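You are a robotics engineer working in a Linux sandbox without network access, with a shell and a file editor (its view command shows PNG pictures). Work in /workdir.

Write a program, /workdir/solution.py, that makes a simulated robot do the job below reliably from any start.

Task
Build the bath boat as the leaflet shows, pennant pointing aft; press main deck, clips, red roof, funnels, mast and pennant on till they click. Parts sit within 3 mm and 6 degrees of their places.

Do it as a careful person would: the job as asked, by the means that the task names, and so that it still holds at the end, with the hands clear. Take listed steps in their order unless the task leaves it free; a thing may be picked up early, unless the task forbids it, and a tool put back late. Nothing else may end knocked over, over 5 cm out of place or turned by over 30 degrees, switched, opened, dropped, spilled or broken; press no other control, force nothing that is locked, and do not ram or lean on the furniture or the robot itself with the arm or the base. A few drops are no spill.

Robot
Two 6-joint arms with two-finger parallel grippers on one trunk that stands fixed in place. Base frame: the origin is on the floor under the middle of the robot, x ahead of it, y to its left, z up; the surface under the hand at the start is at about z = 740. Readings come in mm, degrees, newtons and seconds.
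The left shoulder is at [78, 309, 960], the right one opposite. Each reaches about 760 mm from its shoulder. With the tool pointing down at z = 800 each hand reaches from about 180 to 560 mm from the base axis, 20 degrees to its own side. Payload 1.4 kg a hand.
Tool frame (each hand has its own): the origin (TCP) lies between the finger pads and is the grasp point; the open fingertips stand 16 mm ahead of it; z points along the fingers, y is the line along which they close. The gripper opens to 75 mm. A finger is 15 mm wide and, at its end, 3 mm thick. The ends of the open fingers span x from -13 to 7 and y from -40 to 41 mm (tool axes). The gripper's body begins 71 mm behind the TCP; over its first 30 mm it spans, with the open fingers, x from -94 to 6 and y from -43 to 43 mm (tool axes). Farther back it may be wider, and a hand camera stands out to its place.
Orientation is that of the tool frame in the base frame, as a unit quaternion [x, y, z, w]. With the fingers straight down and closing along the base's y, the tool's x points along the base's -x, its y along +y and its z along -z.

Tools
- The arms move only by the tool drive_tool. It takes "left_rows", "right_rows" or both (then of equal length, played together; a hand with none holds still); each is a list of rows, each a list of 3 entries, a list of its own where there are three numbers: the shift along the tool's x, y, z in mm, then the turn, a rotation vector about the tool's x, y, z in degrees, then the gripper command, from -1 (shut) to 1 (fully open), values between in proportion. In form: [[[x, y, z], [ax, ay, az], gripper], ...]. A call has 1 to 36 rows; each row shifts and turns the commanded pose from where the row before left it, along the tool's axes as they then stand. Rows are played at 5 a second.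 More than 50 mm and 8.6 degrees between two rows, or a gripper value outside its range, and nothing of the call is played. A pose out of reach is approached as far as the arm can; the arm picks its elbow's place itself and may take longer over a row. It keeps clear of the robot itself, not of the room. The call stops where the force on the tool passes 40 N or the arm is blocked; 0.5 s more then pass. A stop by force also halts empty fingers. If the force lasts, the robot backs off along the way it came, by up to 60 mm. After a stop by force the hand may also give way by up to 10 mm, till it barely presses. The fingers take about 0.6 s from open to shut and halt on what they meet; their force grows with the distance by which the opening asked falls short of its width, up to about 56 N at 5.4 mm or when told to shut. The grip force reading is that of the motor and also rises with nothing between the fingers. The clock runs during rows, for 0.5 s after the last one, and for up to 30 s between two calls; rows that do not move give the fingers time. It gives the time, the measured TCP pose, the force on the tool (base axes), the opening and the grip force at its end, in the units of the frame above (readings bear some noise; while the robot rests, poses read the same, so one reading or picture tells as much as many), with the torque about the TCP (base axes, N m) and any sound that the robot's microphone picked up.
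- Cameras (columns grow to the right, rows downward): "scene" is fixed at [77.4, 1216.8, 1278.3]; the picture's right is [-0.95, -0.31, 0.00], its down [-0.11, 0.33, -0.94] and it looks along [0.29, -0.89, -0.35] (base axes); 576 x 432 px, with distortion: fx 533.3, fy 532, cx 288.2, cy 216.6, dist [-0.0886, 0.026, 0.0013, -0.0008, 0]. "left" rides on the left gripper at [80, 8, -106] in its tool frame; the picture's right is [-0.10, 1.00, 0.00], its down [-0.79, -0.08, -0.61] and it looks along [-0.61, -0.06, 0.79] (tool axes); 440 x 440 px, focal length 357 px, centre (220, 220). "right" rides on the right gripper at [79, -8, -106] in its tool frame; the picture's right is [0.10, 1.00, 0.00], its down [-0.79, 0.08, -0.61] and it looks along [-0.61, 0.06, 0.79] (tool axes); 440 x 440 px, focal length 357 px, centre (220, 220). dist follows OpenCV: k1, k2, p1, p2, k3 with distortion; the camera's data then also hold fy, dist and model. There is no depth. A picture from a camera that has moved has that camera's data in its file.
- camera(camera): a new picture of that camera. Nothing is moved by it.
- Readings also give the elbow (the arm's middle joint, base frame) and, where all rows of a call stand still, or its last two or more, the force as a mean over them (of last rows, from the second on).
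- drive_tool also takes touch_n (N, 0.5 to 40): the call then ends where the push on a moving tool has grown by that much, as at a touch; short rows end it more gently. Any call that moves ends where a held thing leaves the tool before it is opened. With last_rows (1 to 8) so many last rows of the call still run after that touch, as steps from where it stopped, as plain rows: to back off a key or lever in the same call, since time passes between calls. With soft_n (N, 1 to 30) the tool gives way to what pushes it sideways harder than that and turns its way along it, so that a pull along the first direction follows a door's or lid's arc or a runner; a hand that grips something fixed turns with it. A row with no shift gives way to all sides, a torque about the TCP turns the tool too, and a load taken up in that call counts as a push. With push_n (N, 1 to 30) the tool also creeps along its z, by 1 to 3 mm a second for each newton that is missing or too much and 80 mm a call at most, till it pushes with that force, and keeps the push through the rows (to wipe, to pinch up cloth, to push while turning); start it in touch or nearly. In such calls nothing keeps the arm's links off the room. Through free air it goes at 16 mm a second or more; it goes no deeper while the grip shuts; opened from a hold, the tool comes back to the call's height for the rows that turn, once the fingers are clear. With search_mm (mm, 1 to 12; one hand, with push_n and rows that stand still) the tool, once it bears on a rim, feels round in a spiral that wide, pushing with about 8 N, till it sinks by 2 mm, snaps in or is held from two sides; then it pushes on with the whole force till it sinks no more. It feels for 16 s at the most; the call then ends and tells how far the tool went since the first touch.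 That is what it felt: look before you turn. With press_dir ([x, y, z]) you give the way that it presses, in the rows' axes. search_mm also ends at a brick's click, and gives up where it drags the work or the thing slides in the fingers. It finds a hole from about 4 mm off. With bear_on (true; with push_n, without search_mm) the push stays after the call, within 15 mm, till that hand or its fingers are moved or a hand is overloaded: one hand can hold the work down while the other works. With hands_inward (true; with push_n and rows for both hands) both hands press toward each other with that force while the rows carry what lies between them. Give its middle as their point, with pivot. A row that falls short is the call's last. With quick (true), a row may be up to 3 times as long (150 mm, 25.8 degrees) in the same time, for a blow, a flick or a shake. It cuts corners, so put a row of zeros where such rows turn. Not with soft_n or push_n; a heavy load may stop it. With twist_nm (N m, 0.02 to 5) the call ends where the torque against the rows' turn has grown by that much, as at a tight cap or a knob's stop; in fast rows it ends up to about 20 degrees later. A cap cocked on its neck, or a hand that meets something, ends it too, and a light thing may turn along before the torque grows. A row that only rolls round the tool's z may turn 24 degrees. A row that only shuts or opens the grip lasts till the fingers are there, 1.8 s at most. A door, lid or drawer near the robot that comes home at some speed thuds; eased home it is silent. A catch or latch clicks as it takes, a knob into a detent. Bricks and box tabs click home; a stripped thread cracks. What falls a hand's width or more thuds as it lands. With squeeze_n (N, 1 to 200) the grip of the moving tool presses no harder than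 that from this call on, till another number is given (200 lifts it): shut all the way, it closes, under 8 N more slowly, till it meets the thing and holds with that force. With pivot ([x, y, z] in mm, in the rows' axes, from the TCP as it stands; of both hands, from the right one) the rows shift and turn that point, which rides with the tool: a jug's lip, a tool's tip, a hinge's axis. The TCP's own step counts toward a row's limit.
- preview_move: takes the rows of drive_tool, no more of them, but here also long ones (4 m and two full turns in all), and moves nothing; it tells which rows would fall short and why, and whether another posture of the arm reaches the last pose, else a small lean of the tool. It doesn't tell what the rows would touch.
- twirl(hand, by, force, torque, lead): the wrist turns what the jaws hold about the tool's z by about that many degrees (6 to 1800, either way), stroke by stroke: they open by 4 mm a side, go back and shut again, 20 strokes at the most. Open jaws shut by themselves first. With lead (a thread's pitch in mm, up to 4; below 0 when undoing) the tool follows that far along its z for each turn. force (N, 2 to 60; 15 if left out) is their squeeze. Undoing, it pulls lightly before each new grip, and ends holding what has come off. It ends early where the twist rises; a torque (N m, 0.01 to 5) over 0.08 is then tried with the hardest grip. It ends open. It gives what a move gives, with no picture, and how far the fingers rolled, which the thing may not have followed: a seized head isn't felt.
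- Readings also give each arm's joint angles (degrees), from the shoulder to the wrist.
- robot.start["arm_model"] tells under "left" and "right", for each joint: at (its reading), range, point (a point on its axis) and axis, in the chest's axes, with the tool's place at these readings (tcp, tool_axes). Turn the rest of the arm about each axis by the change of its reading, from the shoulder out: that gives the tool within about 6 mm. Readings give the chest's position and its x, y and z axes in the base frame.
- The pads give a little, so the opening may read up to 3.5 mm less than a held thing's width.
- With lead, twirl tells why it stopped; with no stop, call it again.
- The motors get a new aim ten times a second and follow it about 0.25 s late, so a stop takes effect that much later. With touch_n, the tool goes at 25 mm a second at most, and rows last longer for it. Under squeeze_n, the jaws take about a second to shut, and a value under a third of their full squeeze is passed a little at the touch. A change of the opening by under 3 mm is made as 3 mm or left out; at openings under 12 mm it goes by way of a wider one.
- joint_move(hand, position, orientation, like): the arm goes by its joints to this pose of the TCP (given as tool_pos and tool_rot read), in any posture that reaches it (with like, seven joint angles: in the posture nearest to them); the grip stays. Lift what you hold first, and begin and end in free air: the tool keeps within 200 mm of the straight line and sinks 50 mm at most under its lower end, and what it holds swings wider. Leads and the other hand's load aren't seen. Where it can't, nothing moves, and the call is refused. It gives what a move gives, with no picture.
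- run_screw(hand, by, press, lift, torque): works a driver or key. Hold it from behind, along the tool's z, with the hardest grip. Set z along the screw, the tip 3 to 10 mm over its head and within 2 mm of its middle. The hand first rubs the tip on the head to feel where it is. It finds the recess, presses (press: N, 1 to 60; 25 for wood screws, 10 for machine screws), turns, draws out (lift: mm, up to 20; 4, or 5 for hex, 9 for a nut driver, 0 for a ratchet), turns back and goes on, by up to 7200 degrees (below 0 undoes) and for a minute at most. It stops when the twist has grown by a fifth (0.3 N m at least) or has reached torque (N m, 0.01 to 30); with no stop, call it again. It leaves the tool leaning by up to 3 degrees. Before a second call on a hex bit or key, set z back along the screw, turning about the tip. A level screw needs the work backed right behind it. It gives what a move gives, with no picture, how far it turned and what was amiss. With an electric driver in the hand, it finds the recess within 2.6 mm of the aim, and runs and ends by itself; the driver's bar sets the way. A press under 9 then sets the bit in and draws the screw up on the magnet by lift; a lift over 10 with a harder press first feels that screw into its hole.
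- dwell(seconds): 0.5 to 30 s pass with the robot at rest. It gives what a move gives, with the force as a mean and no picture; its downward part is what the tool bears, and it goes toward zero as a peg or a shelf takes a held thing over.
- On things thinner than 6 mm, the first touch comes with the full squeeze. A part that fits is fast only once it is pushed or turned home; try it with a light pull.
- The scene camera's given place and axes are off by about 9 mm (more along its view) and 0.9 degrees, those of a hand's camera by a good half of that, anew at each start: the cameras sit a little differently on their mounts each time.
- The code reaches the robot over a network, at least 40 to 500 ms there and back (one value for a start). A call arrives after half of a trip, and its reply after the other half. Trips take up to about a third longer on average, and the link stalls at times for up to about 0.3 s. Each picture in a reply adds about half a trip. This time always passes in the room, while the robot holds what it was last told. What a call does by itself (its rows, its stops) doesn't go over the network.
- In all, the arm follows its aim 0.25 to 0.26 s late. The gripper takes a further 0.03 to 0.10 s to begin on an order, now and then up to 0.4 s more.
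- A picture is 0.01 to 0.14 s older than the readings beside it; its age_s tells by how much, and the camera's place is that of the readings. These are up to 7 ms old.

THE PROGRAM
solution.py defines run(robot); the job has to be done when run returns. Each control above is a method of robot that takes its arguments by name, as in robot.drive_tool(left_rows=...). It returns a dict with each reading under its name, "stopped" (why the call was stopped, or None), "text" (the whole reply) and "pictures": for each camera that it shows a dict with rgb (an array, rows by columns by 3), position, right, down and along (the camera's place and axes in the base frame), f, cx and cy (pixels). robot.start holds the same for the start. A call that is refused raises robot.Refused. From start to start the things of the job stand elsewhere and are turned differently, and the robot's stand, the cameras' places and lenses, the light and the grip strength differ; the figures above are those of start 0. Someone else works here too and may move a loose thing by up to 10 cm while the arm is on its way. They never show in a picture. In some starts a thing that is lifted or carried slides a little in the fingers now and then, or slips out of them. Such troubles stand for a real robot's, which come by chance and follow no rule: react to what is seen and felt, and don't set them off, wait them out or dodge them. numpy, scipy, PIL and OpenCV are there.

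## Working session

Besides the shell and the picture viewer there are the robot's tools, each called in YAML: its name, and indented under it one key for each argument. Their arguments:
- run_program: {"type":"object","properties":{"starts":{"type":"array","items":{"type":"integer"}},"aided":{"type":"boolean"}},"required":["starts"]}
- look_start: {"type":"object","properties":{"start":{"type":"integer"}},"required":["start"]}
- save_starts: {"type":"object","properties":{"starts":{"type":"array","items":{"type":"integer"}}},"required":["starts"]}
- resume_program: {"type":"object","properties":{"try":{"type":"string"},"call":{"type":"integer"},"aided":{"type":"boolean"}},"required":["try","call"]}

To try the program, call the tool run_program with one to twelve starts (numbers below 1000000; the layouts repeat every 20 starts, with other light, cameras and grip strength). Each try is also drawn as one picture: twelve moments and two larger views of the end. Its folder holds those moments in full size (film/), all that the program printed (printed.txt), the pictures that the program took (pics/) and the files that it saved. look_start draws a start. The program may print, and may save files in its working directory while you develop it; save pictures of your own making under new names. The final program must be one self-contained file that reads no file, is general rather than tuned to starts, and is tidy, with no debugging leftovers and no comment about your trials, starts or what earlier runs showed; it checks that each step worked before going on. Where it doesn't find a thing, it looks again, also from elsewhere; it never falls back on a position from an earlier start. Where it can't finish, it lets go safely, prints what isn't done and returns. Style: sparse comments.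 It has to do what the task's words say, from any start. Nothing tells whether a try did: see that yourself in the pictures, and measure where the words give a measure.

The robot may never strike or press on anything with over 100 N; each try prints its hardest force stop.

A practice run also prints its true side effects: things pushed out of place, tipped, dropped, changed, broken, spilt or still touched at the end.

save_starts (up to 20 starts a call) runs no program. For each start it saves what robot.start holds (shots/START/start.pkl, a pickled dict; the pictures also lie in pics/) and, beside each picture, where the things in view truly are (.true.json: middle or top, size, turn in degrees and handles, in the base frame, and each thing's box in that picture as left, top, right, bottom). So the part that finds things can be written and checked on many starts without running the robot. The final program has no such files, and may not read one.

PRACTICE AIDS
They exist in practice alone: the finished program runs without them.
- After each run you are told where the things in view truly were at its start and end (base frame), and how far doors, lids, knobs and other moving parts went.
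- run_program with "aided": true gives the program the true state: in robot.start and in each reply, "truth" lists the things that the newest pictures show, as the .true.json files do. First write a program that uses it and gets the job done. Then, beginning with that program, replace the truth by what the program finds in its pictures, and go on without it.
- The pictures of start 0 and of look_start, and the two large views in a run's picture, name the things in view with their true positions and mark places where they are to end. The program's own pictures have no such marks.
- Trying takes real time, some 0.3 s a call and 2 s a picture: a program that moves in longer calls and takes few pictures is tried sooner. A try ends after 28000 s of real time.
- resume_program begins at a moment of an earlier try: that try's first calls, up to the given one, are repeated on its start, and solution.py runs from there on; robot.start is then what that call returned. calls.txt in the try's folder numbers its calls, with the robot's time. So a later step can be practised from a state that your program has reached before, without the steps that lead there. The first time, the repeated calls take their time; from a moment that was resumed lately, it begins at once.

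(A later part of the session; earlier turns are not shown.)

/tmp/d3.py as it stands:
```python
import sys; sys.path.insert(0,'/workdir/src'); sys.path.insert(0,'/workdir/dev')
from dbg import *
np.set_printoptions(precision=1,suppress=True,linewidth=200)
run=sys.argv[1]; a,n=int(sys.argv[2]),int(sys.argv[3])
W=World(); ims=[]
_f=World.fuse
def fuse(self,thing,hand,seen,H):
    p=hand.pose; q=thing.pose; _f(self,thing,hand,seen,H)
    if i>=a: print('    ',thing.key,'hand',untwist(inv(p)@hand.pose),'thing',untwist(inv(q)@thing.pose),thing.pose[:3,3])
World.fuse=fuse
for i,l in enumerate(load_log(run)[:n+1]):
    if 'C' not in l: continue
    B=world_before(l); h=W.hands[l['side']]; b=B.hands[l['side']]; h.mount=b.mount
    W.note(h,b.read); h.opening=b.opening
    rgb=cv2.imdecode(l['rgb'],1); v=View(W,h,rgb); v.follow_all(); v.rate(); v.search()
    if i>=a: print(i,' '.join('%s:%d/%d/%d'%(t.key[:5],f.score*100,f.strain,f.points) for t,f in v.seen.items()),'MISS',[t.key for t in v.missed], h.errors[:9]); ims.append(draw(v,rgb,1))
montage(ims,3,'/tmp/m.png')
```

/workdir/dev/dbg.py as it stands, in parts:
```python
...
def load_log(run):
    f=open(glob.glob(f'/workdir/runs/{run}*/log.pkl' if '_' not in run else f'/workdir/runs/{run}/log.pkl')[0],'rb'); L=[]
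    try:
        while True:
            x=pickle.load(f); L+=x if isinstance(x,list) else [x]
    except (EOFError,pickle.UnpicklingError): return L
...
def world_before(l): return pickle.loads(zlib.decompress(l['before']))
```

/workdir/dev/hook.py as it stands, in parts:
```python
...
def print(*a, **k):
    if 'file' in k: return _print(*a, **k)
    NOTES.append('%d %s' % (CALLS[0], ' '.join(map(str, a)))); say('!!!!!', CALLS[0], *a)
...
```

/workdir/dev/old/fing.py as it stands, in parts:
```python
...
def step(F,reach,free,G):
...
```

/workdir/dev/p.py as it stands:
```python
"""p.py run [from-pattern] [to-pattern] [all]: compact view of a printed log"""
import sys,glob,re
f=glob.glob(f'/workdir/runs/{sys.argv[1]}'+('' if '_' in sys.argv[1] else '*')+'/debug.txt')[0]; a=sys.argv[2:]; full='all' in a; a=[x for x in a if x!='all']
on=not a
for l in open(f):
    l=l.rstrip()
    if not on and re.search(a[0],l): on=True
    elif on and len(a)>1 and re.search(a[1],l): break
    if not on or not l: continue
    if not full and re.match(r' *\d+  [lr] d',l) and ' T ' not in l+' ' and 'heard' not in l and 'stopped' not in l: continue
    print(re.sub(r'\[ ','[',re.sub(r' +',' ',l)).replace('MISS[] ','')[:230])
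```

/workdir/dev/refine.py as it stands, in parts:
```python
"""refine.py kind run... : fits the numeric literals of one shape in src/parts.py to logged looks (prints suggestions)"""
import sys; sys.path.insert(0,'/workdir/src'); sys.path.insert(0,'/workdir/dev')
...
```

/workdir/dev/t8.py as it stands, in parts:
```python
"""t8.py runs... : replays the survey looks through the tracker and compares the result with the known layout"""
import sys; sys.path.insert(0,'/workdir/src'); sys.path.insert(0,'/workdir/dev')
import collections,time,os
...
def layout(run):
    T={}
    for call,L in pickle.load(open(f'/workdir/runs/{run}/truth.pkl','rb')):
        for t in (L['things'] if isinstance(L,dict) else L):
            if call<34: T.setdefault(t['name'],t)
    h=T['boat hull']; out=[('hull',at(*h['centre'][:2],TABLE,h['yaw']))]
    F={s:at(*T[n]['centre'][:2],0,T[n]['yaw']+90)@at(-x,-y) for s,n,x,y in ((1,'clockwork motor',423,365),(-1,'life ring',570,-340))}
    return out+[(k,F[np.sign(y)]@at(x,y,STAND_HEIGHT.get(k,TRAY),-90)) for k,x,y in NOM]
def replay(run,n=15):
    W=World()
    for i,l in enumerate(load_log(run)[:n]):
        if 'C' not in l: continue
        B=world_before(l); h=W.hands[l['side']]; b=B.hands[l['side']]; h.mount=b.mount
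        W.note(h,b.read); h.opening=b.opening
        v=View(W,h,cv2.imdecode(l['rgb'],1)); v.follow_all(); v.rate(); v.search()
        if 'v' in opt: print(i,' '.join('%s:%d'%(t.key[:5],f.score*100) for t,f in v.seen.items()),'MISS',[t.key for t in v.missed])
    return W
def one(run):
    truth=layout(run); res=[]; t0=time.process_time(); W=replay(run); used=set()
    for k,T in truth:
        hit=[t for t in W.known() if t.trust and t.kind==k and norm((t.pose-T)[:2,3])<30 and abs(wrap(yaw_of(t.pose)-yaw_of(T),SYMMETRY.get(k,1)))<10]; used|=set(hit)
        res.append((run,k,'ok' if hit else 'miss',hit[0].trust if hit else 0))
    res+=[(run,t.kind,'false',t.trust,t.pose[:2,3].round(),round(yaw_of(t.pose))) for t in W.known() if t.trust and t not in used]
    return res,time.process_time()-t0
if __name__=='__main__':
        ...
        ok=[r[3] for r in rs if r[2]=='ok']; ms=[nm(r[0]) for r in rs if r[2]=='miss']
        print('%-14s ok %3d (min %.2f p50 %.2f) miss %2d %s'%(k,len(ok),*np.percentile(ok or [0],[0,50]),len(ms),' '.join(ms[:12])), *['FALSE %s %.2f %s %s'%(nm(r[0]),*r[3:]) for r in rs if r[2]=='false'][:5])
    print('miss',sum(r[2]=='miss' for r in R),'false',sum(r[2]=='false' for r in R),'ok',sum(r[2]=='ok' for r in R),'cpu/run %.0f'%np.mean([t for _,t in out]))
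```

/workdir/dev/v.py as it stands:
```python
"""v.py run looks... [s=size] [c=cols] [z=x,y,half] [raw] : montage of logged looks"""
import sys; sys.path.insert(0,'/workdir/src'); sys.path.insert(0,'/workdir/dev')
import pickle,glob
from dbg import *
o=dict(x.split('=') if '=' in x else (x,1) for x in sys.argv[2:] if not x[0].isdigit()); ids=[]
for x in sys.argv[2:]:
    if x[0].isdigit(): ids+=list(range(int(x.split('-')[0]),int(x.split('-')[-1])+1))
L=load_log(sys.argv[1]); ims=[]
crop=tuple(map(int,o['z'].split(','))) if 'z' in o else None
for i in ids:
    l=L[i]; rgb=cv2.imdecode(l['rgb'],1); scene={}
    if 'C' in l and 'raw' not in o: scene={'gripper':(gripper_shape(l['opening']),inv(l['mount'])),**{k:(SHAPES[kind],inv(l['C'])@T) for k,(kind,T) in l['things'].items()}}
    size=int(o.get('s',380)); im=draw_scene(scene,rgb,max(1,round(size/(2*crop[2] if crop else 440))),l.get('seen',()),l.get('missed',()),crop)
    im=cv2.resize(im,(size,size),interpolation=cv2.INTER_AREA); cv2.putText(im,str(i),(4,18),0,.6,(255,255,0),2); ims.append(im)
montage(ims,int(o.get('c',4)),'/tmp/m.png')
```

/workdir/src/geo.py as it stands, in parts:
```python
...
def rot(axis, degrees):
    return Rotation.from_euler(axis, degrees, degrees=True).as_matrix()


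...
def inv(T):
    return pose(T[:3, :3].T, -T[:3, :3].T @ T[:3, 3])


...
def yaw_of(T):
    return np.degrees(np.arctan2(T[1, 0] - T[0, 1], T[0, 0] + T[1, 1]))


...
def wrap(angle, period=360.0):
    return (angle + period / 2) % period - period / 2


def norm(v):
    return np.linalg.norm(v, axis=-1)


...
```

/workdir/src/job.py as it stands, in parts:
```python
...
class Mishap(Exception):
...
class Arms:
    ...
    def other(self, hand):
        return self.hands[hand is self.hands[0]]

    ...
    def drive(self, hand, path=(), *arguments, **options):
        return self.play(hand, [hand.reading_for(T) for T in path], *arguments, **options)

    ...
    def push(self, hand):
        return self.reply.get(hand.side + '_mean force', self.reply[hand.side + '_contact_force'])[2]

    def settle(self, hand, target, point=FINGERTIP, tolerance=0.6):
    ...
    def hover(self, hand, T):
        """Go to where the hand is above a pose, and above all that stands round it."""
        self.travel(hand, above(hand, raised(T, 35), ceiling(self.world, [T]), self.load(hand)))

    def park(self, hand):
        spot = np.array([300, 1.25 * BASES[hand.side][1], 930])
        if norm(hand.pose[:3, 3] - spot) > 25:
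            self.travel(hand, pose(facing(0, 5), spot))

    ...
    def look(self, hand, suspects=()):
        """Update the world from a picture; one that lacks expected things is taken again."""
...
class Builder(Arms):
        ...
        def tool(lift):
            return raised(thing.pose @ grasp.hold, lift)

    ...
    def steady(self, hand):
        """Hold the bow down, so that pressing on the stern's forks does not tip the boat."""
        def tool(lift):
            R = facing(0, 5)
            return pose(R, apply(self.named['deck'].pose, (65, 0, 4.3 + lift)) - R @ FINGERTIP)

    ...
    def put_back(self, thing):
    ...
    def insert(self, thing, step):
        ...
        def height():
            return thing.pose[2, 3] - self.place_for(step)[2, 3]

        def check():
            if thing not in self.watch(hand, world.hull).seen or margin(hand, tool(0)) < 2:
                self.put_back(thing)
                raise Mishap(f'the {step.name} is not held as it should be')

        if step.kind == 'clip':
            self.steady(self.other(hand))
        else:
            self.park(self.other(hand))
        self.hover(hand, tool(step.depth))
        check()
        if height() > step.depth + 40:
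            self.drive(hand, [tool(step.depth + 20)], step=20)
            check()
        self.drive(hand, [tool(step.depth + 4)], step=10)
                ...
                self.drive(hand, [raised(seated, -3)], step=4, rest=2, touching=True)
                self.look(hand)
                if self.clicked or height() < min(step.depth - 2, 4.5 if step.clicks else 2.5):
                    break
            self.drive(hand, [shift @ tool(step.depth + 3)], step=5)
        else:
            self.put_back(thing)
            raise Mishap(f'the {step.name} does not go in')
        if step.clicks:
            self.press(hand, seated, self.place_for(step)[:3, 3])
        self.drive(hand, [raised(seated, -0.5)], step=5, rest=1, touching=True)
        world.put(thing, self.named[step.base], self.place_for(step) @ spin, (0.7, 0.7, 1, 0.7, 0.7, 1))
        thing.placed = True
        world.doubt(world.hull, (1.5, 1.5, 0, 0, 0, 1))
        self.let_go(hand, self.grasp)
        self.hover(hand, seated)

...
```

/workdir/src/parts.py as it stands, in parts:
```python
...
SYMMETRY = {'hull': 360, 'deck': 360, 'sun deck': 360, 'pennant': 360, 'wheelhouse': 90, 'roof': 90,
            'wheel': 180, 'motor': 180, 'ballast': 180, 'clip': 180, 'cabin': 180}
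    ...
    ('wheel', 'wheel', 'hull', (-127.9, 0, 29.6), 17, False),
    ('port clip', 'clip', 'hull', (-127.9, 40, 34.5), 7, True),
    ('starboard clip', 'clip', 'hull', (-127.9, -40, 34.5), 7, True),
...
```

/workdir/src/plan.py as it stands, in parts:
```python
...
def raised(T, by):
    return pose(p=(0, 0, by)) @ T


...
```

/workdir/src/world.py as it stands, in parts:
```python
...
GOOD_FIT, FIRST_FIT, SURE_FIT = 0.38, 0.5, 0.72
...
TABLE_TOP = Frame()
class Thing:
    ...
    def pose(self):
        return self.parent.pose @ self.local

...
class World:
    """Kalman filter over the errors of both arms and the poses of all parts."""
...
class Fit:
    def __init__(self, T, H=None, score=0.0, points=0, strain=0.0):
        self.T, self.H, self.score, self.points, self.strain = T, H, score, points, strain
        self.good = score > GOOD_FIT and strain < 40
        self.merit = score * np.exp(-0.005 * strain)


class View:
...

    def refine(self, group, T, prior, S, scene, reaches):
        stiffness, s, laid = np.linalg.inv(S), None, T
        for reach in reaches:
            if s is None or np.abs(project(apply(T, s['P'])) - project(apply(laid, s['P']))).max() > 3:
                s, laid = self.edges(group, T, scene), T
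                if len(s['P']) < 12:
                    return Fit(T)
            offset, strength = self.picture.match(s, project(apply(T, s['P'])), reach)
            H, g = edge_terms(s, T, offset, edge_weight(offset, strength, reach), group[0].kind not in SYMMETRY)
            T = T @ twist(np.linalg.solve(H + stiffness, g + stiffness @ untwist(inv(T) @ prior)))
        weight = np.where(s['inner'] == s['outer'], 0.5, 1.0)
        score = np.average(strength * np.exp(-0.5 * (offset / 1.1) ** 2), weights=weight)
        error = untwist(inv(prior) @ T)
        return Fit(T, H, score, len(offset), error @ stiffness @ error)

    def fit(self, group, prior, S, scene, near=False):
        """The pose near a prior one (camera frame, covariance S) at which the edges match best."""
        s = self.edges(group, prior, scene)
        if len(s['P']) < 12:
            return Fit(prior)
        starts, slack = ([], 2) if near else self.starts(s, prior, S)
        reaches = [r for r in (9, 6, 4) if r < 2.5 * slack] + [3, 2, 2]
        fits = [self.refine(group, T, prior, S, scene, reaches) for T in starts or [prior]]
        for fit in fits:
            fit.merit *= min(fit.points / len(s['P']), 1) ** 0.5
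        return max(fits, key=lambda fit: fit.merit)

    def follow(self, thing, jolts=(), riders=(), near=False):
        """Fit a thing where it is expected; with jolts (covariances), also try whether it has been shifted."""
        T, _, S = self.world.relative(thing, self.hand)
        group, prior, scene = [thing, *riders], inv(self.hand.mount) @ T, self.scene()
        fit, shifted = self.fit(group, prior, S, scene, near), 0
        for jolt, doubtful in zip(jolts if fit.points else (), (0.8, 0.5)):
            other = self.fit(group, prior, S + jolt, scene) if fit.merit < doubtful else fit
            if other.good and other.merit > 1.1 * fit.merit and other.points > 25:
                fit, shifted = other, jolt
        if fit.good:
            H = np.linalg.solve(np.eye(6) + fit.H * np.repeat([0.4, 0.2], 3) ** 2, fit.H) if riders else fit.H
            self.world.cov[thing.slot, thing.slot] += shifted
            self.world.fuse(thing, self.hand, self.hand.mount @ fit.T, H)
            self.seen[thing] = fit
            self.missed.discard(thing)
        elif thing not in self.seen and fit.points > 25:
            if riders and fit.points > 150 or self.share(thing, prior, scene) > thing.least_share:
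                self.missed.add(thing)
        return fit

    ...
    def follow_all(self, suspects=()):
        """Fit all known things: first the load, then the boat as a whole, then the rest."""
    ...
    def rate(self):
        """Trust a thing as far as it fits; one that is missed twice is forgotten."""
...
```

```bash
cd /workdir; export OMP_NUM_THREADS=1 OPENBLAS_NUM_THREADS=1; python3 dev/p.py 022_start2 'LOOK#66' 'LOOK#69' all | cut -c1-200; python3 dev/p.py 016_start1 '===== starboard clip' '===== cabin' | cut -c1-200; python3 dev/v.py 022_start2 59 60 67 68 s=440 c=4 z=220,200,130; ls runs/022_start2/film
```

```text
 208 LOOK#66 l clip:86 hull:86 deck:80 wheel:82 clip:83 rel [-0.5 -2.8 44.3 -0.2 -0.4 -0.6] 0.4s
 209 l d[5.1 -1.3 -32.3] e[1.8 -1. 1. ] F[0 0 1] o25.2 rel [0.6 2.5 12.1 0.5 -0.1 0.3]
 210 LOOK#67 l clip:75 hull:83 deck:77 wheel:81 clip:87 rel [0.4 2.3 12. 0.6 -0.1 0.2] 0.4s
 211 l d[-0.8 0.2 -1.9] e[0.8 -0.2 0. ] F[1 1 5] o25.2 rel [0.2 1.5 10.1 0.5 0. 0.1]
 212 l d[-0.4 0.5 -0.4] e[0.6 0.4 0.2] F[1 -1 6] o24.9 rel [-0.4 1.2 9.7 0.8 0.1 0.2]
 213 l d[-0.5 -0.4 -0.2] e[0.3 -0.2 0.1] F[2 0 8] o24.9 rel [0. 0.8 9.5 0.9 0.3 0.1]
 214 l d[-0.1 0.1 0.1] e[0.4 0.1 0.3] F[1 0 8] o24.9 rel [-0. 0.7 9.5 1. 0.2 0.1]
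 215 l d[0. -0.1 -0.3] e[0.2 -0.2 0.1] F[-2 1 9] o24.9 rel [0. 0.6 9.2 0.7 0.3 0.1]
 216 l d[-0.9 1.1 -2.7] e[-0.9 1.1 5.3] F[-2 1 28] o24.9 T rel [-1.2 -0.5 6.5 0.2 0.5 0.2]
 217 l d[1.6 -0.2 3. ] e[1. 0.8 -0.5] F[-2 2 8] o24.9 rel [-0.8 1. 9.5 -0. 0. 0.3]
 218 LOOK#68 l clip:79 hull:82 deck:76 wheel:74 clip:87 rel [-1.3 1.8 9.8 0.5 -0. 0.3] 0.5s
 219 l d[-0.8 -0.6 -0.3] e[0.5 0.3 0.1] F[0 0 9] o24.9 rel [-0.6 1. 9.5 0.6 -0. 0.3]
 220 l d[-0.4 -0.4 0.1] e[0.3 0.1 0.3] F[3 2 10] o24.9 rel [-0.2 0.7 9.6 0.7 -0. 0.1]
 221 l d[-0.1 -0.1 -0.3] e[0.3 0.1 -0. ] F[2 1 13] o24.9 rel [-0.2 0.6 9.3 0.7 0.1 0.1]
 222 l d[-0. -0.1 0.2] e[0.4 0.1 0.2] F[2 2 13] o24.9 rel [-0.1 0.5 9.5 0.7 0.1 0. ]
 223 l d[-0. -0.4 0.2] e[0.4 -0.3 0.4] F[-1 2 10] o24.9 rel [0.3 0.6 9.6 0.8 0.2 0. ]
 224 l d[-2.7 1.4 -3.6] e[-2.6 1.6 4.9] F[-1 2 28] o24.9 T rel [-1.3 -2.4 6. 0.3 0.4 -0.1]
 225 l d[2.7 -1.4 3.6] e[0.3 -0.3 -0.4] F[-1 1 7] o24.9 rel [0.3 0.2 9.6 -0.1 0.2 0. ]
===== starboard clip call 177 t 233.1
 grasp clip 6 left yaw 0 pitch 10 spin 0 at [0. 0. 10.] gap 1.5 thing [530.6 384.1 746.6] -90.1 tilt 0 0.1s
 179 LOOK#54 l cabin:88 clip:83 0.2s
 182 LOOK#55 l cabin:91 clip:81 0.2s
 185 LOOK#56 l clip:88 cabin:93 slip[-0.3 0. -0.2 0. -0.9 -0. ] 0.2s
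 187 LOOK#57 l clip:79 hull:81 deck:60 wheel:69 sun:91 clip:74 slip[-0.1 -0. 0. -0. -0.4 0. ] rel [1.2 0.6 28.2 0.4 -0.2 0.1] 0.4s
 189 LOOK#58 l clip:80 hull:79 deck:60 wheel:72 clip:77 slip[-0.1 0. 0. -0. -0.2 -0. ] rel [0.4 -0.4 11.4 0.1 0. -0. ] 0.4s
 191 l d[0.1 -0.2 -7.8] e[0.1 -0.2 0.6] F[0 0 6] o24.9 T rel [-0. -0. 1.6 0.2 0. -0.1]
 192 l d[-0.2 0.5 -2. ] e[-0.1 0.4 2.6] F[-1 2 16] o24.9 T rel [-0.6 -0.3 -0.4 -0.1 0. -0.1] {'heard': 'snap'}
 193 LOOK#59 l clip:71 hull:79 deck:59 wheel:67 clip:82 slip[0. -0. -0. 0. 0.2 -0. ] rel [-0.1 0.4 0.6 -0.1 -0.1 -0.1] 0.4s
 194 l d[-0.3 -0.1 0.1] e[0.4 -0.2 1.1] F[1 -1 14] o24.9 T rel [0.1 0.2 0.7 0.1 -0.2 -0.2]
 195 l d[-1.2 0.6 -1.9] e F[0 0 5] o38.9 T
 198 LOOK#60 l hull:77 deck:59 wheel:66 clip:73 clip:86 0.4s
 PLACED starboard clip [-0.1 0.4 0.5 0.1 -0.1 0.2] click True hull [327.6 15. 740.5] -90.3
00_0s.png
01_39s.png
02_68s.png
03_107s.png
04_152s.png
05_214s.png
06_267s.png
07_369s.png
08_509s.png
09_664s.png
10_737s.png
11_831s.png
```

View /tmp/m.png

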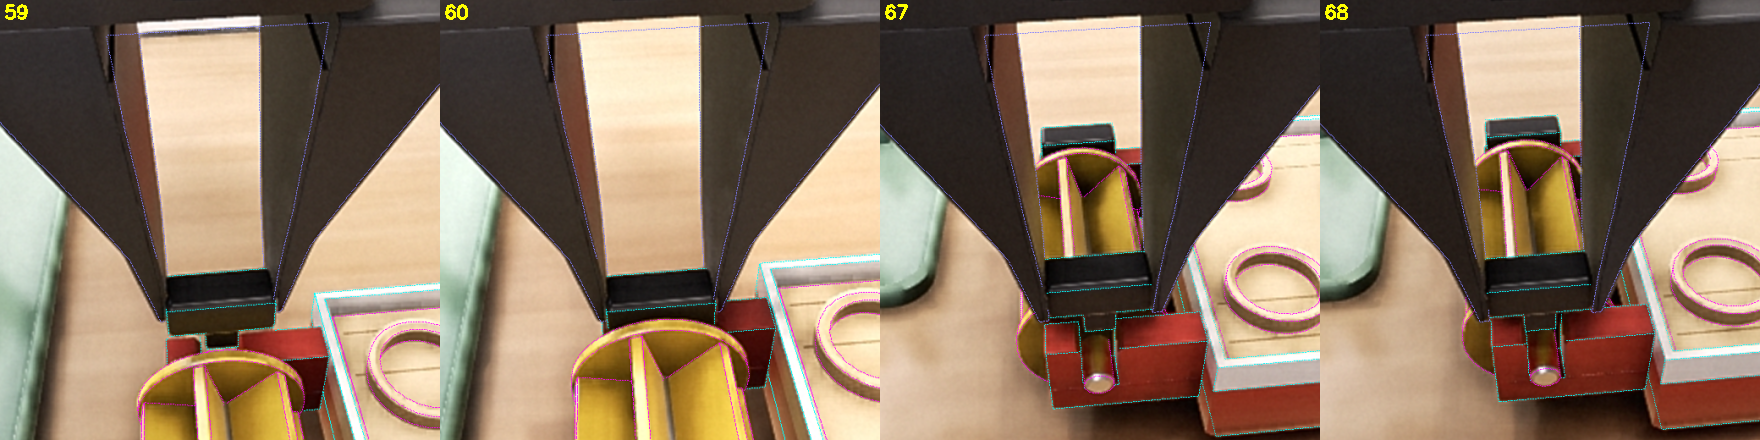

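```bash
cd /workdir; export OMP_NUM_THREADS=1 OPENBLAS_NUM_THREADS=1; python3 dev/p.py 022_start2 'LOOK#10' 'LOOK#19' | cut -c1-250; python3 /tmp/d3.py 022_start2 10 23 | grep -E "^[0-9]" | cut -c1-250; python3 dev/v.py 022_start2 11-17 22 23 25 31 s=330 c=4
```

```text
 26 LOOK#10 l motor:77 clip:83 balla:69 clip:71 deck:56 cabin:60 FOUND['clip 5', 'cabin 7', 'clip 6', 'ballast 2', 'deck 3', 'motor 1'] 3.5s
 29 LOOK#12+ l deck:58 MISS['clip 6'] 2.3s
 32 LOOK#14+ l deck:59 clip:85 MOVED['clip 5[-5.8 -6.2 0. ]'] 1.6s
 35 LOOK#16+ l deck:67 clip:78 motor:86 wheel:64 clip:57 FOUND['wheel 4', 'clip 6'] MOVED['motor 1[-4.9 -8.1 0.2]', 'clip 6[-16.1 -10.1 -0. ]'] 3.7s
 37 LOOK#17 l funne:94 funne:92 hull:85 FOUND['hull 0'] 1.7s
===== motor call 37 t 53.2
 grasp hull 0 left yaw -5 pitch 20 spin 0 at [-98.6 0. 33. ] gap 26.4 cost 2.3 thing [565.2 55.2 740.1] -95.2 tilt 1 0.0s
 39 LOOK#18 l hull:81 deck:55 1.3s
10 motor:77/0/277 clip :82/0/87 balla:69/0/218 clip :71/0/81 deck :57/1/289 cabin:60/1/369 MISS [] [ 0.  -0.  -0.1  1.5  0.9 -0.4  1.8  0.2  0.6]
12 deck :50/1/488 cabin:70/3/59 clip :38/0/56 clip :58/0/41 MISS [] [ 0.1  0.  -0.1  1.8  0.7 -0.   3.2  0.2  0.5]
14 deck :47/0/378 clip :84/0/74 MISS [] [ 0.1 -0.  -0.2  1.8  0.8  0.1  3.3  0.3  0.5]
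16 deck :40/0/255 clip :74/0/71 motor:82/0/319 wheel:64/0/384 clip :61/0/59 hull :52/0/148 MISS [] [ 0.1  0.2  0.   2.1  0.8 -0.   4.5  0.3 -0.1]
17 funne:88/0/60 hull :42/2/852 MISS ['funnel 17'] [ 0.1  0.1  0.   2.1  0.8 -0.   4.9  0.2  0. ]
18 hull :46/6/814 deck :60/6/62 MISS [] [ 0.1 -0.2 -0.1  2.5  0.6  0.4  6.7 -0.1 -0.3]
19 hull :50/1/817 deck :66/0/30 MISS [] [ 0.1 -0.2 -0.   2.5  0.6  0.4  6.5 -0.  -0.2]
20 wheel:66/7/158 hull :45/2/869 MISS [] [ 0.1  0.   0.4  2.6  0.9  0.4  7.4 -0.2  0.2]
22 deck :53/0/238 wheel:66/2/278 cabin:51/2/276 balla:59/0/171 motor:77/1/277 clip :74/0/86 clip :78/0/96 MISS [] [ 0.1 -0.3  0.3  2.8  0.8  0.2  8.4 -0.3 -0.6]
23 wheel:57/5/83 motor:66/0/275 clip :71/0/100 clip :66/0/103 MISS [] [ 0.  -0.4 -0.1  3.   0.8  0.1  8.3 -0.8 -1.7]
```

View /tmp/m.png

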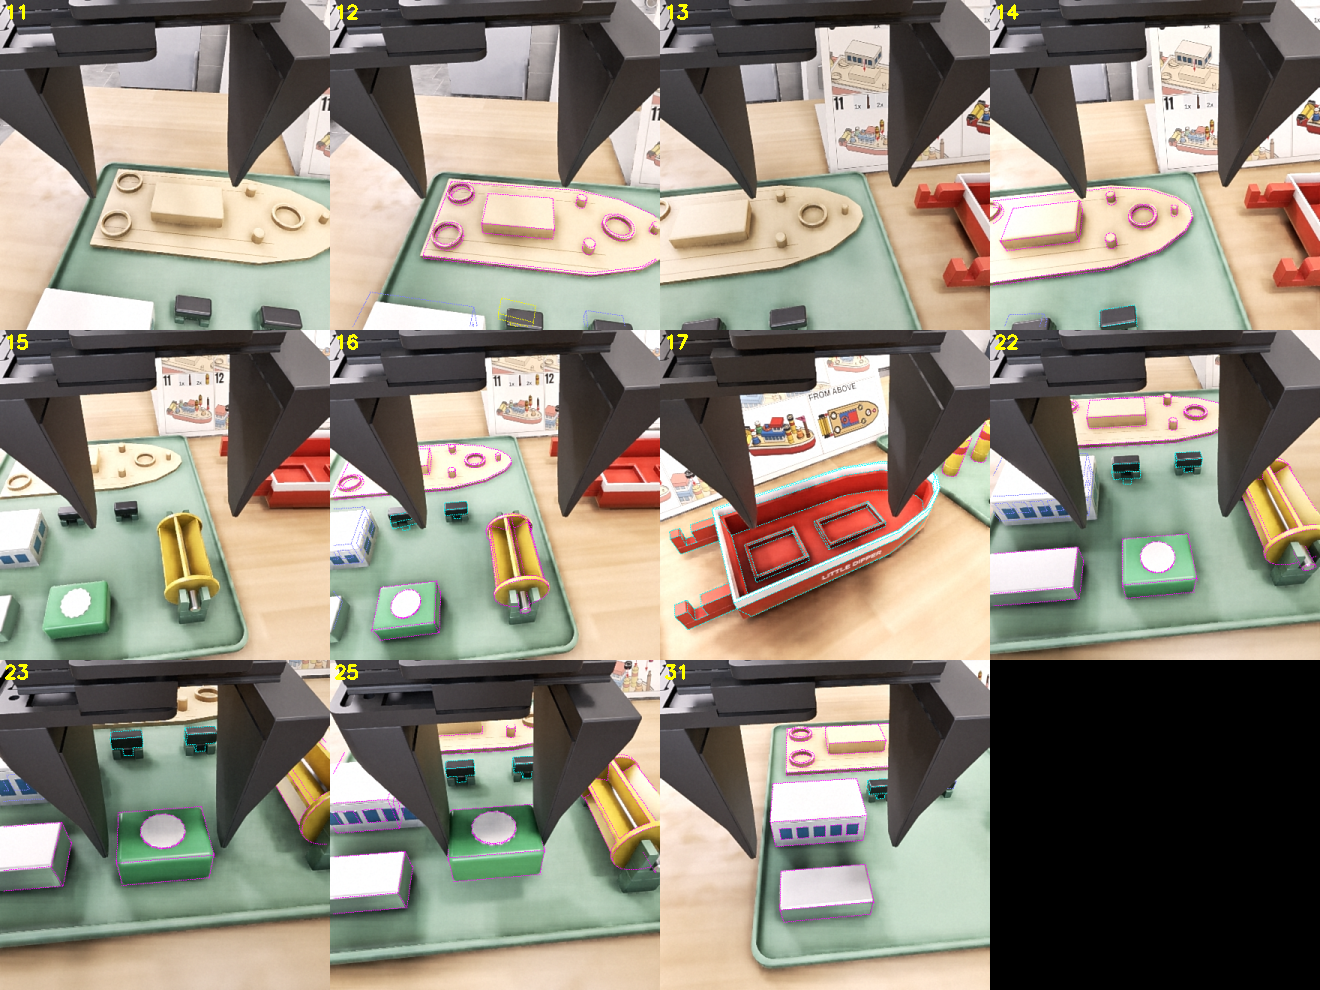

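```bash
cd /workdir; export OMP_NUM_THREADS=1 OPENBLAS_NUM_THREADS=1; cat > dev/t11.py <<'EOF'
"""t11.py run from to : logged estimates minus the true layout"""
import sys; sys.path.insert(0,'/workdir/src'); sys.path.insert(0,'/workdir/dev')
from t8 import *
np.set_printoptions(precision=1,suppress=True,linewidth=200)
run=sys.argv[1]; T=layout(run); L=load_log(run)
for i in range(int(sys.argv[2]),int(sys.argv[3])+1):
    l=L[i]
    if 'C' not in l: continue
    out=[]
    for k in l['seen']:
        kind,P=l['things'][k]; Q=min((Q for kk,Q in T if kk==kind),key=lambda Q:norm((Q-P)[:3,3]))
        out.append('%s:%d%s'%(kind[:5],100*l['seen'][k],np.r_[(P-Q)[:2,3],wrap(yaw_of(P)-yaw_of(Q),SYMMETRY.get(kind,1))].round().astype(int)))
    print(i,' '.join(out).replace('[ ','[').replace('  ',' '),world_before(l).hands[l['side']].errors[:9], l['warmth'].round(2))
EOF
python3 dev/t11.py 022_start2 6 23; python3 dev/v.py 022_start2 10 s=880 c=1
```

```text
6 roof:95[0 -5 0] life :86[0 -3 0] mast:84[2 -3 0] funne:83[4 -2 0] orang:74[1 1 0] blue :70[0 0 0] penna:69[ 1 -11  6] wheel:76[1 -4 -1] crown:63[3 -1 0] [0. 0. 0. 0. 0. 0. 0. 0. 0.] -0.02
7 mast:70[1 0 0] wheel:80[1 1 1] roof:95[2 0 1] life :80[2 0 0] sun d:85[-1 1 1] funne:76[0 0 0] [-0.  -0.2 -0.1  0.4 -0.5  0.2 -0.3 -0.   0.4] -0.02
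8 sun d:88[0 0 1] mast:71[1 0 0] wheel:92[1 1 1] funne:86[1 0 0] funne:85[1 0 0] roof:92[2 0 1] [-0.2 -0.3  0.   0.  -0.8 -1.4  0.8 -0.4  1.4] -0.02
9 sun d:88[-1 1 0] orang:73[0 0 0] funne:85[0 0 0] penna:91[ 1 -10  2] roof:93[1 0 1] funne:85[0 1 0] crown:92[0 0 0] blue :69[0 -1 0] life :88[1 0 0] green:77[0 0 0] crown:74[0 1 0] [-0.2 -0.2 -0.2  0.1 -0.7 -1.4  0.8 -0.3  1.6] -0.02
10 motor:77[3 7 0] clip:83[7 6 -1] balla:69[4 9 0] clip:71[7 7 -6] deck:56[12 6 -1] cabin:60[6 10 -1] [0. 0. 0. 0. 0. 0. 0. 0. 0.] 0.03
12 deck:58[6 5 1] [ 0.1  0.1 -1.   2.1  0.7 -1.2  0.8  0.1  1.1] 0.03
14 deck:59[5 2 0] clip:85[2 2 0] [ 0.1  0.1 -1.1  2.5  0.8 -0.2  1.9  0.2  0.7] 0.03
16 deck:67[4 1 0] clip:78[2 1 0] motor:86[-1 0 0] wheel:64[-2 1 1] clip:57[-9 -2 11] [ 0.1  0.5 -0.7  2.8  0.9 -0.2  3.7  0.2 -0.2] 0.02
17 funne:94[0 -2 0] funne:92[0 -2 0] hull:85[-2 -1 1] [ 0.1  0.7 -1.   3.1  1.  -0.1  4.   0.2 -0.8] 0.02
18 hull:81[-1 -1 1] deck:55[3 4 0] [ 0.4  0.5 -1.   3.3  0.9 -0.   5.4  1.2 -0.7] 0.02
19 hull:78[-1 -1 1] deck:47[3 4 0] [ 0.5  0.2 -0.9  3.4  1.   0.3  6.8  0.6 -1. ] 0.02
20 hull:71[-202 -12  7] wheel:65[-1 2 1] [ 0.5  0.1 -0.9  3.4  1.1  0.3  7.1  0.7 -1.2] 0.02
22 deck:80[2 3 0] wheel:78[-1 2 1] motor:85[-1 2 0] clip:69[-11  3 -1] clip:80[1 2 0] balla:85[-1 3 0] [ 0.4  0.1 -0.5  3.7  1.  -0.   9.1  0.1 -1. ] 0.02
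23 wheel:60[-1 2 1] motor:74[-2 2 0] balla:78[-1 3 0] clip:78[1 3 2] clip:73[0 2 0] [ 0.4  0.3 -0.7  3.9  1.  -0.   9.3  0.2 -1.1] 0.02
```

View /tmp/m.png

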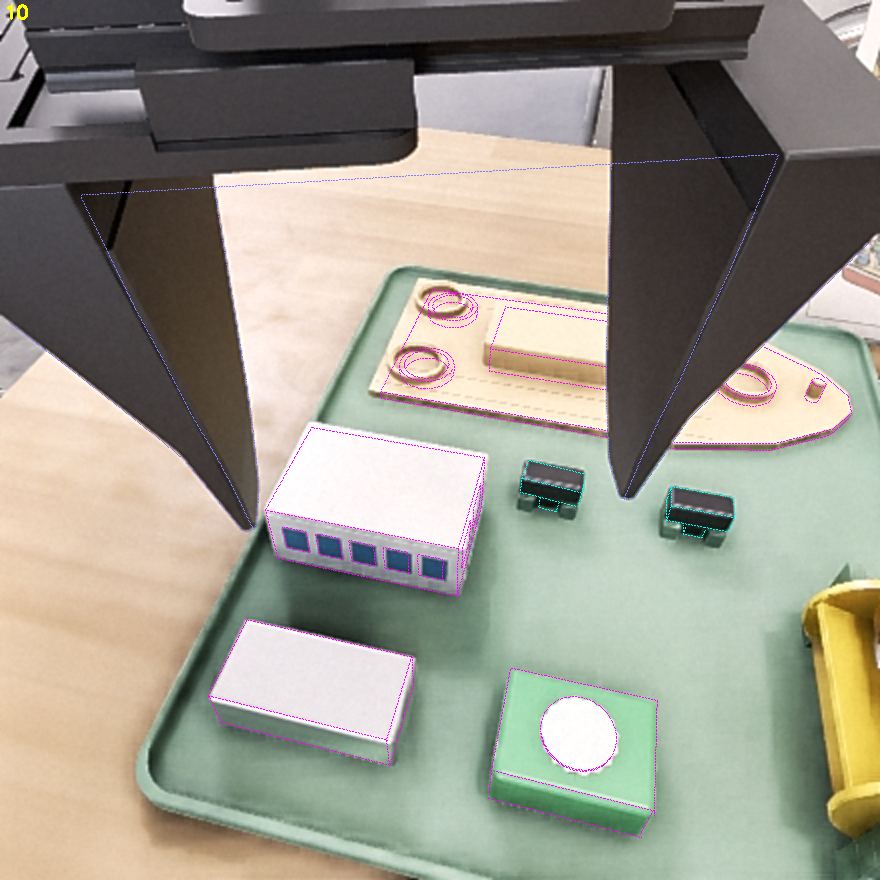

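```bash
cd /workdir; export OMP_NUM_THREADS=1 OPENBLAS_NUM_THREADS=1; python3 - <<'EOF'
p='dev/t8.py'; s=open(p).read()
s=s.replace("def replay(run,n=15):\n    W=World()\n    for i,l in enumerate(load_log(run)[:n]):\n        if 'C' not in l: continue","def replay(run,n=9):\n    W=World(); W.ev=0\n    for i,l in [(i,l) for i,l in enumerate(load_log(run)) if 'C' in l][:n]:")
s=s.replace("v.follow_all(); v.rate()","v.follow_all(); W.ev+=sum(t.trust>0.6 for t in v.missed); v.rate()")
s=s.replace("hit[0].trust if hit else 0))","hit[0].trust if hit else 0,norm((hit[0].pose-T)[:2,3]) if hit and k!='pennant' else np.nan))")
s=s.replace("return res,time.process_time()-t0","return res,(time.process_time()-t0,W.ev)")
s=s.replace("'cpu/run %.0f'%np.mean([t for _,t in out]))","'cpu/run %.0f, misses of trusted %.2f'%tuple(np.mean([t for _,t in out],0)),'err p50/90/max',np.nanpercentile([r[4] for r in R if r[2]=='ok'],[50,90,100]).round(1),'trust %.3f'%np.mean([r[3] for r in R if r[2]=='ok']))")
s=s.replace("        print('%-14s ok","        if ms or 'all' in opt or any(r[2]=='false' for r in rs): print('%-14s ok")
open(p,'w').write(s)
EOF
python3 dev/t8.py 015 016 022; python3 - <<'EOF'
p='/workdir/src/world.py'; s=open(p).read()
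s=s.replace('''        fits = [self.refine(group, T, prior, S, scene, reaches) for T in starts or [prior]]
        for fit in fits:
            fit.merit *= min(fit.points / len(s['P']), 1) ** 0.5
        return max(fits, key=lambda fit: fit.merit)
''','''        fits = [self.refine(group, T, prior, S, scene, reaches, len(s['P'])) for T in starts or [prior]]
        best = max(fits, key=lambda fit: fit.merit)
        if 0.3 < best.score < SURE_FIT:
            fits.append(self.refine(group, best.T, prior, S, scene, (12, 9, 9, 6, 4, 3, 2, 2), len(s['P'])))
        return max(fits, key=lambda fit: fit.merit)
''')
s=s.replace("def refine(self, group, T, prior, S, scene, reaches):","def refine(self, group, T, prior, S, scene, reaches, expected):")
s=s.replace("return Fit(T, H, score, len(offset), error @ stiffness @ error)","return Fit(T, H, score, len(offset), error @ stiffness @ error, min(len(offset) / expected, 1))")
s=s.replace("points=0, strain=0.0):","points=0, strain=0.0, extent=1.0):").replace("self.merit = score * np.exp(-0.005 * strain)","self.merit = score * np.exp(-0.005 * strain) * np.sqrt(extent)")
s=s.replace('''            H = np.linalg.solve(np.eye(6) + fit.H * np.repeat([0.4, 0.2], 3) ** 2, fit.H) if riders else fit.H
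''','''            loose = thing.parent is TABLE_TOP and thing is not self.world.hull
            blur = 0.4 if riders else 12 * max(SURE_FIT - fit.score, 0) * loose
            H = np.linalg.solve(np.eye(6) + fit.H * np.repeat([blur, blur / 2], 3) ** 2, fit.H)
''')
open(p,'w').write(s)
EOF
python3 dev/t8.py 015 016 022
```

```text
clip           ok  38 (min 0.54 p50 0.78) miss  4 16_2 16_5 16_5 22_2 FALSE 16_5 0.64 [480. 323.] -88 FALSE 22_2 0.61 [529. 386.] -67
deck           ok  20 (min 0.70 p50 0.87) miss  1 16_5
funnel         ok  41 (min 0.70 p50 0.87) miss  1 22_2
motor          ok  20 (min 0.76 p50 0.84) miss  1 16_5
wheel          ok  20 (min 0.62 p50 0.68) miss  1 16_5
miss 8 false 2 ok 433 cpu/run 11, misses of trusted 0.71 err p50/90/max [ 4.2  6.9 17.2] trust 0.810
clip           ok  40 (min 0.60 p50 0.79) miss  2 16_5 16_5 FALSE 16_5 0.67 [483. 323.] -87
deck           ok  20 (min 0.72 p50 0.88) miss  1 16_5
motor          ok  20 (min 0.76 p50 0.83) miss  1 16_5
wheel          ok  20 (min 0.62 p50 0.69) miss  1 16_5 FALSE 16_5 0.51 [409. 276.] -88
miss 5 false 2 ok 436 cpu/run 12, misses of trusted 0.33 err p50/90/max [4.1 6.9 9.5] trust 0.814
```

```bash
cd /workdir; python3 - <<'EOF'
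p='src/job.py'; s=open(p).read()
a=s.index("        if step.kind == 'clip':\n            self.steady"); b=s.index("        if step.clicks:\n            self.press")
s=s[:a]+'''        aside, probe = np.eye(4), max(step.depth - 6, -3)
        if step.kind == 'clip':
            # The wheel has end play, so a clip goes down outboard of it.
            aside = pose(p=world.hull.pose[:3, 1] * 3 * np.sign(step.place[1]))
            self.steady(self.other(hand))
        else:
            self.park(self.other(hand))
        self.hover(hand, tool(step.depth))
        check()
        if height() > step.depth + 40:
            self.drive(hand, [tool(step.depth + 20)], step=20)
            check()
        self.drive(hand, [aside @ tool(step.depth + 4.5)], step=10)
        self.clicked = False
        for k in range(8):
            check()
            shift = aside @ pose(p=0.55 * np.sqrt(max(k - 1, 0)) * rot('z', 137.5 * k)[0])
            self.settle(hand, shift @ tool(step.depth + 2.2), thing.local[:3, 3], 0.5)
            seated, idle = inv(aside) @ raised(hand.pose, -height()), self.push(hand)
            self.drive(hand, [aside @ raised(seated, probe)], step=3, rest=2, touching=True)
            if self.clicked or height() + 0.15 * (self.push(hand) - idle) < step.depth - 2.5:
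                self.drive(hand, [raised(seated, probe), raised(seated, -3)], step=4, rest=2, touching=True)
                self.look(hand)
                if self.clicked or height() < min(step.depth - 2, 4.5 if step.clicks else 2.5):
                    break
            self.drive(hand, [shift @ tool(step.depth + 7)], step=5)
        else:
            self.put_back(thing)
            raise Mishap(f'the {step.name} does not go in')
'''+s[b:]
open(p,'w').write(s)
p='src/parts.py'; s=open(p).read()
s=s.replace("34.5), 7, True","34.5), 8.5, True"); open(p,'w').write(s)
EOF
python3 dev/mk.py
```

```text
(no output)
```

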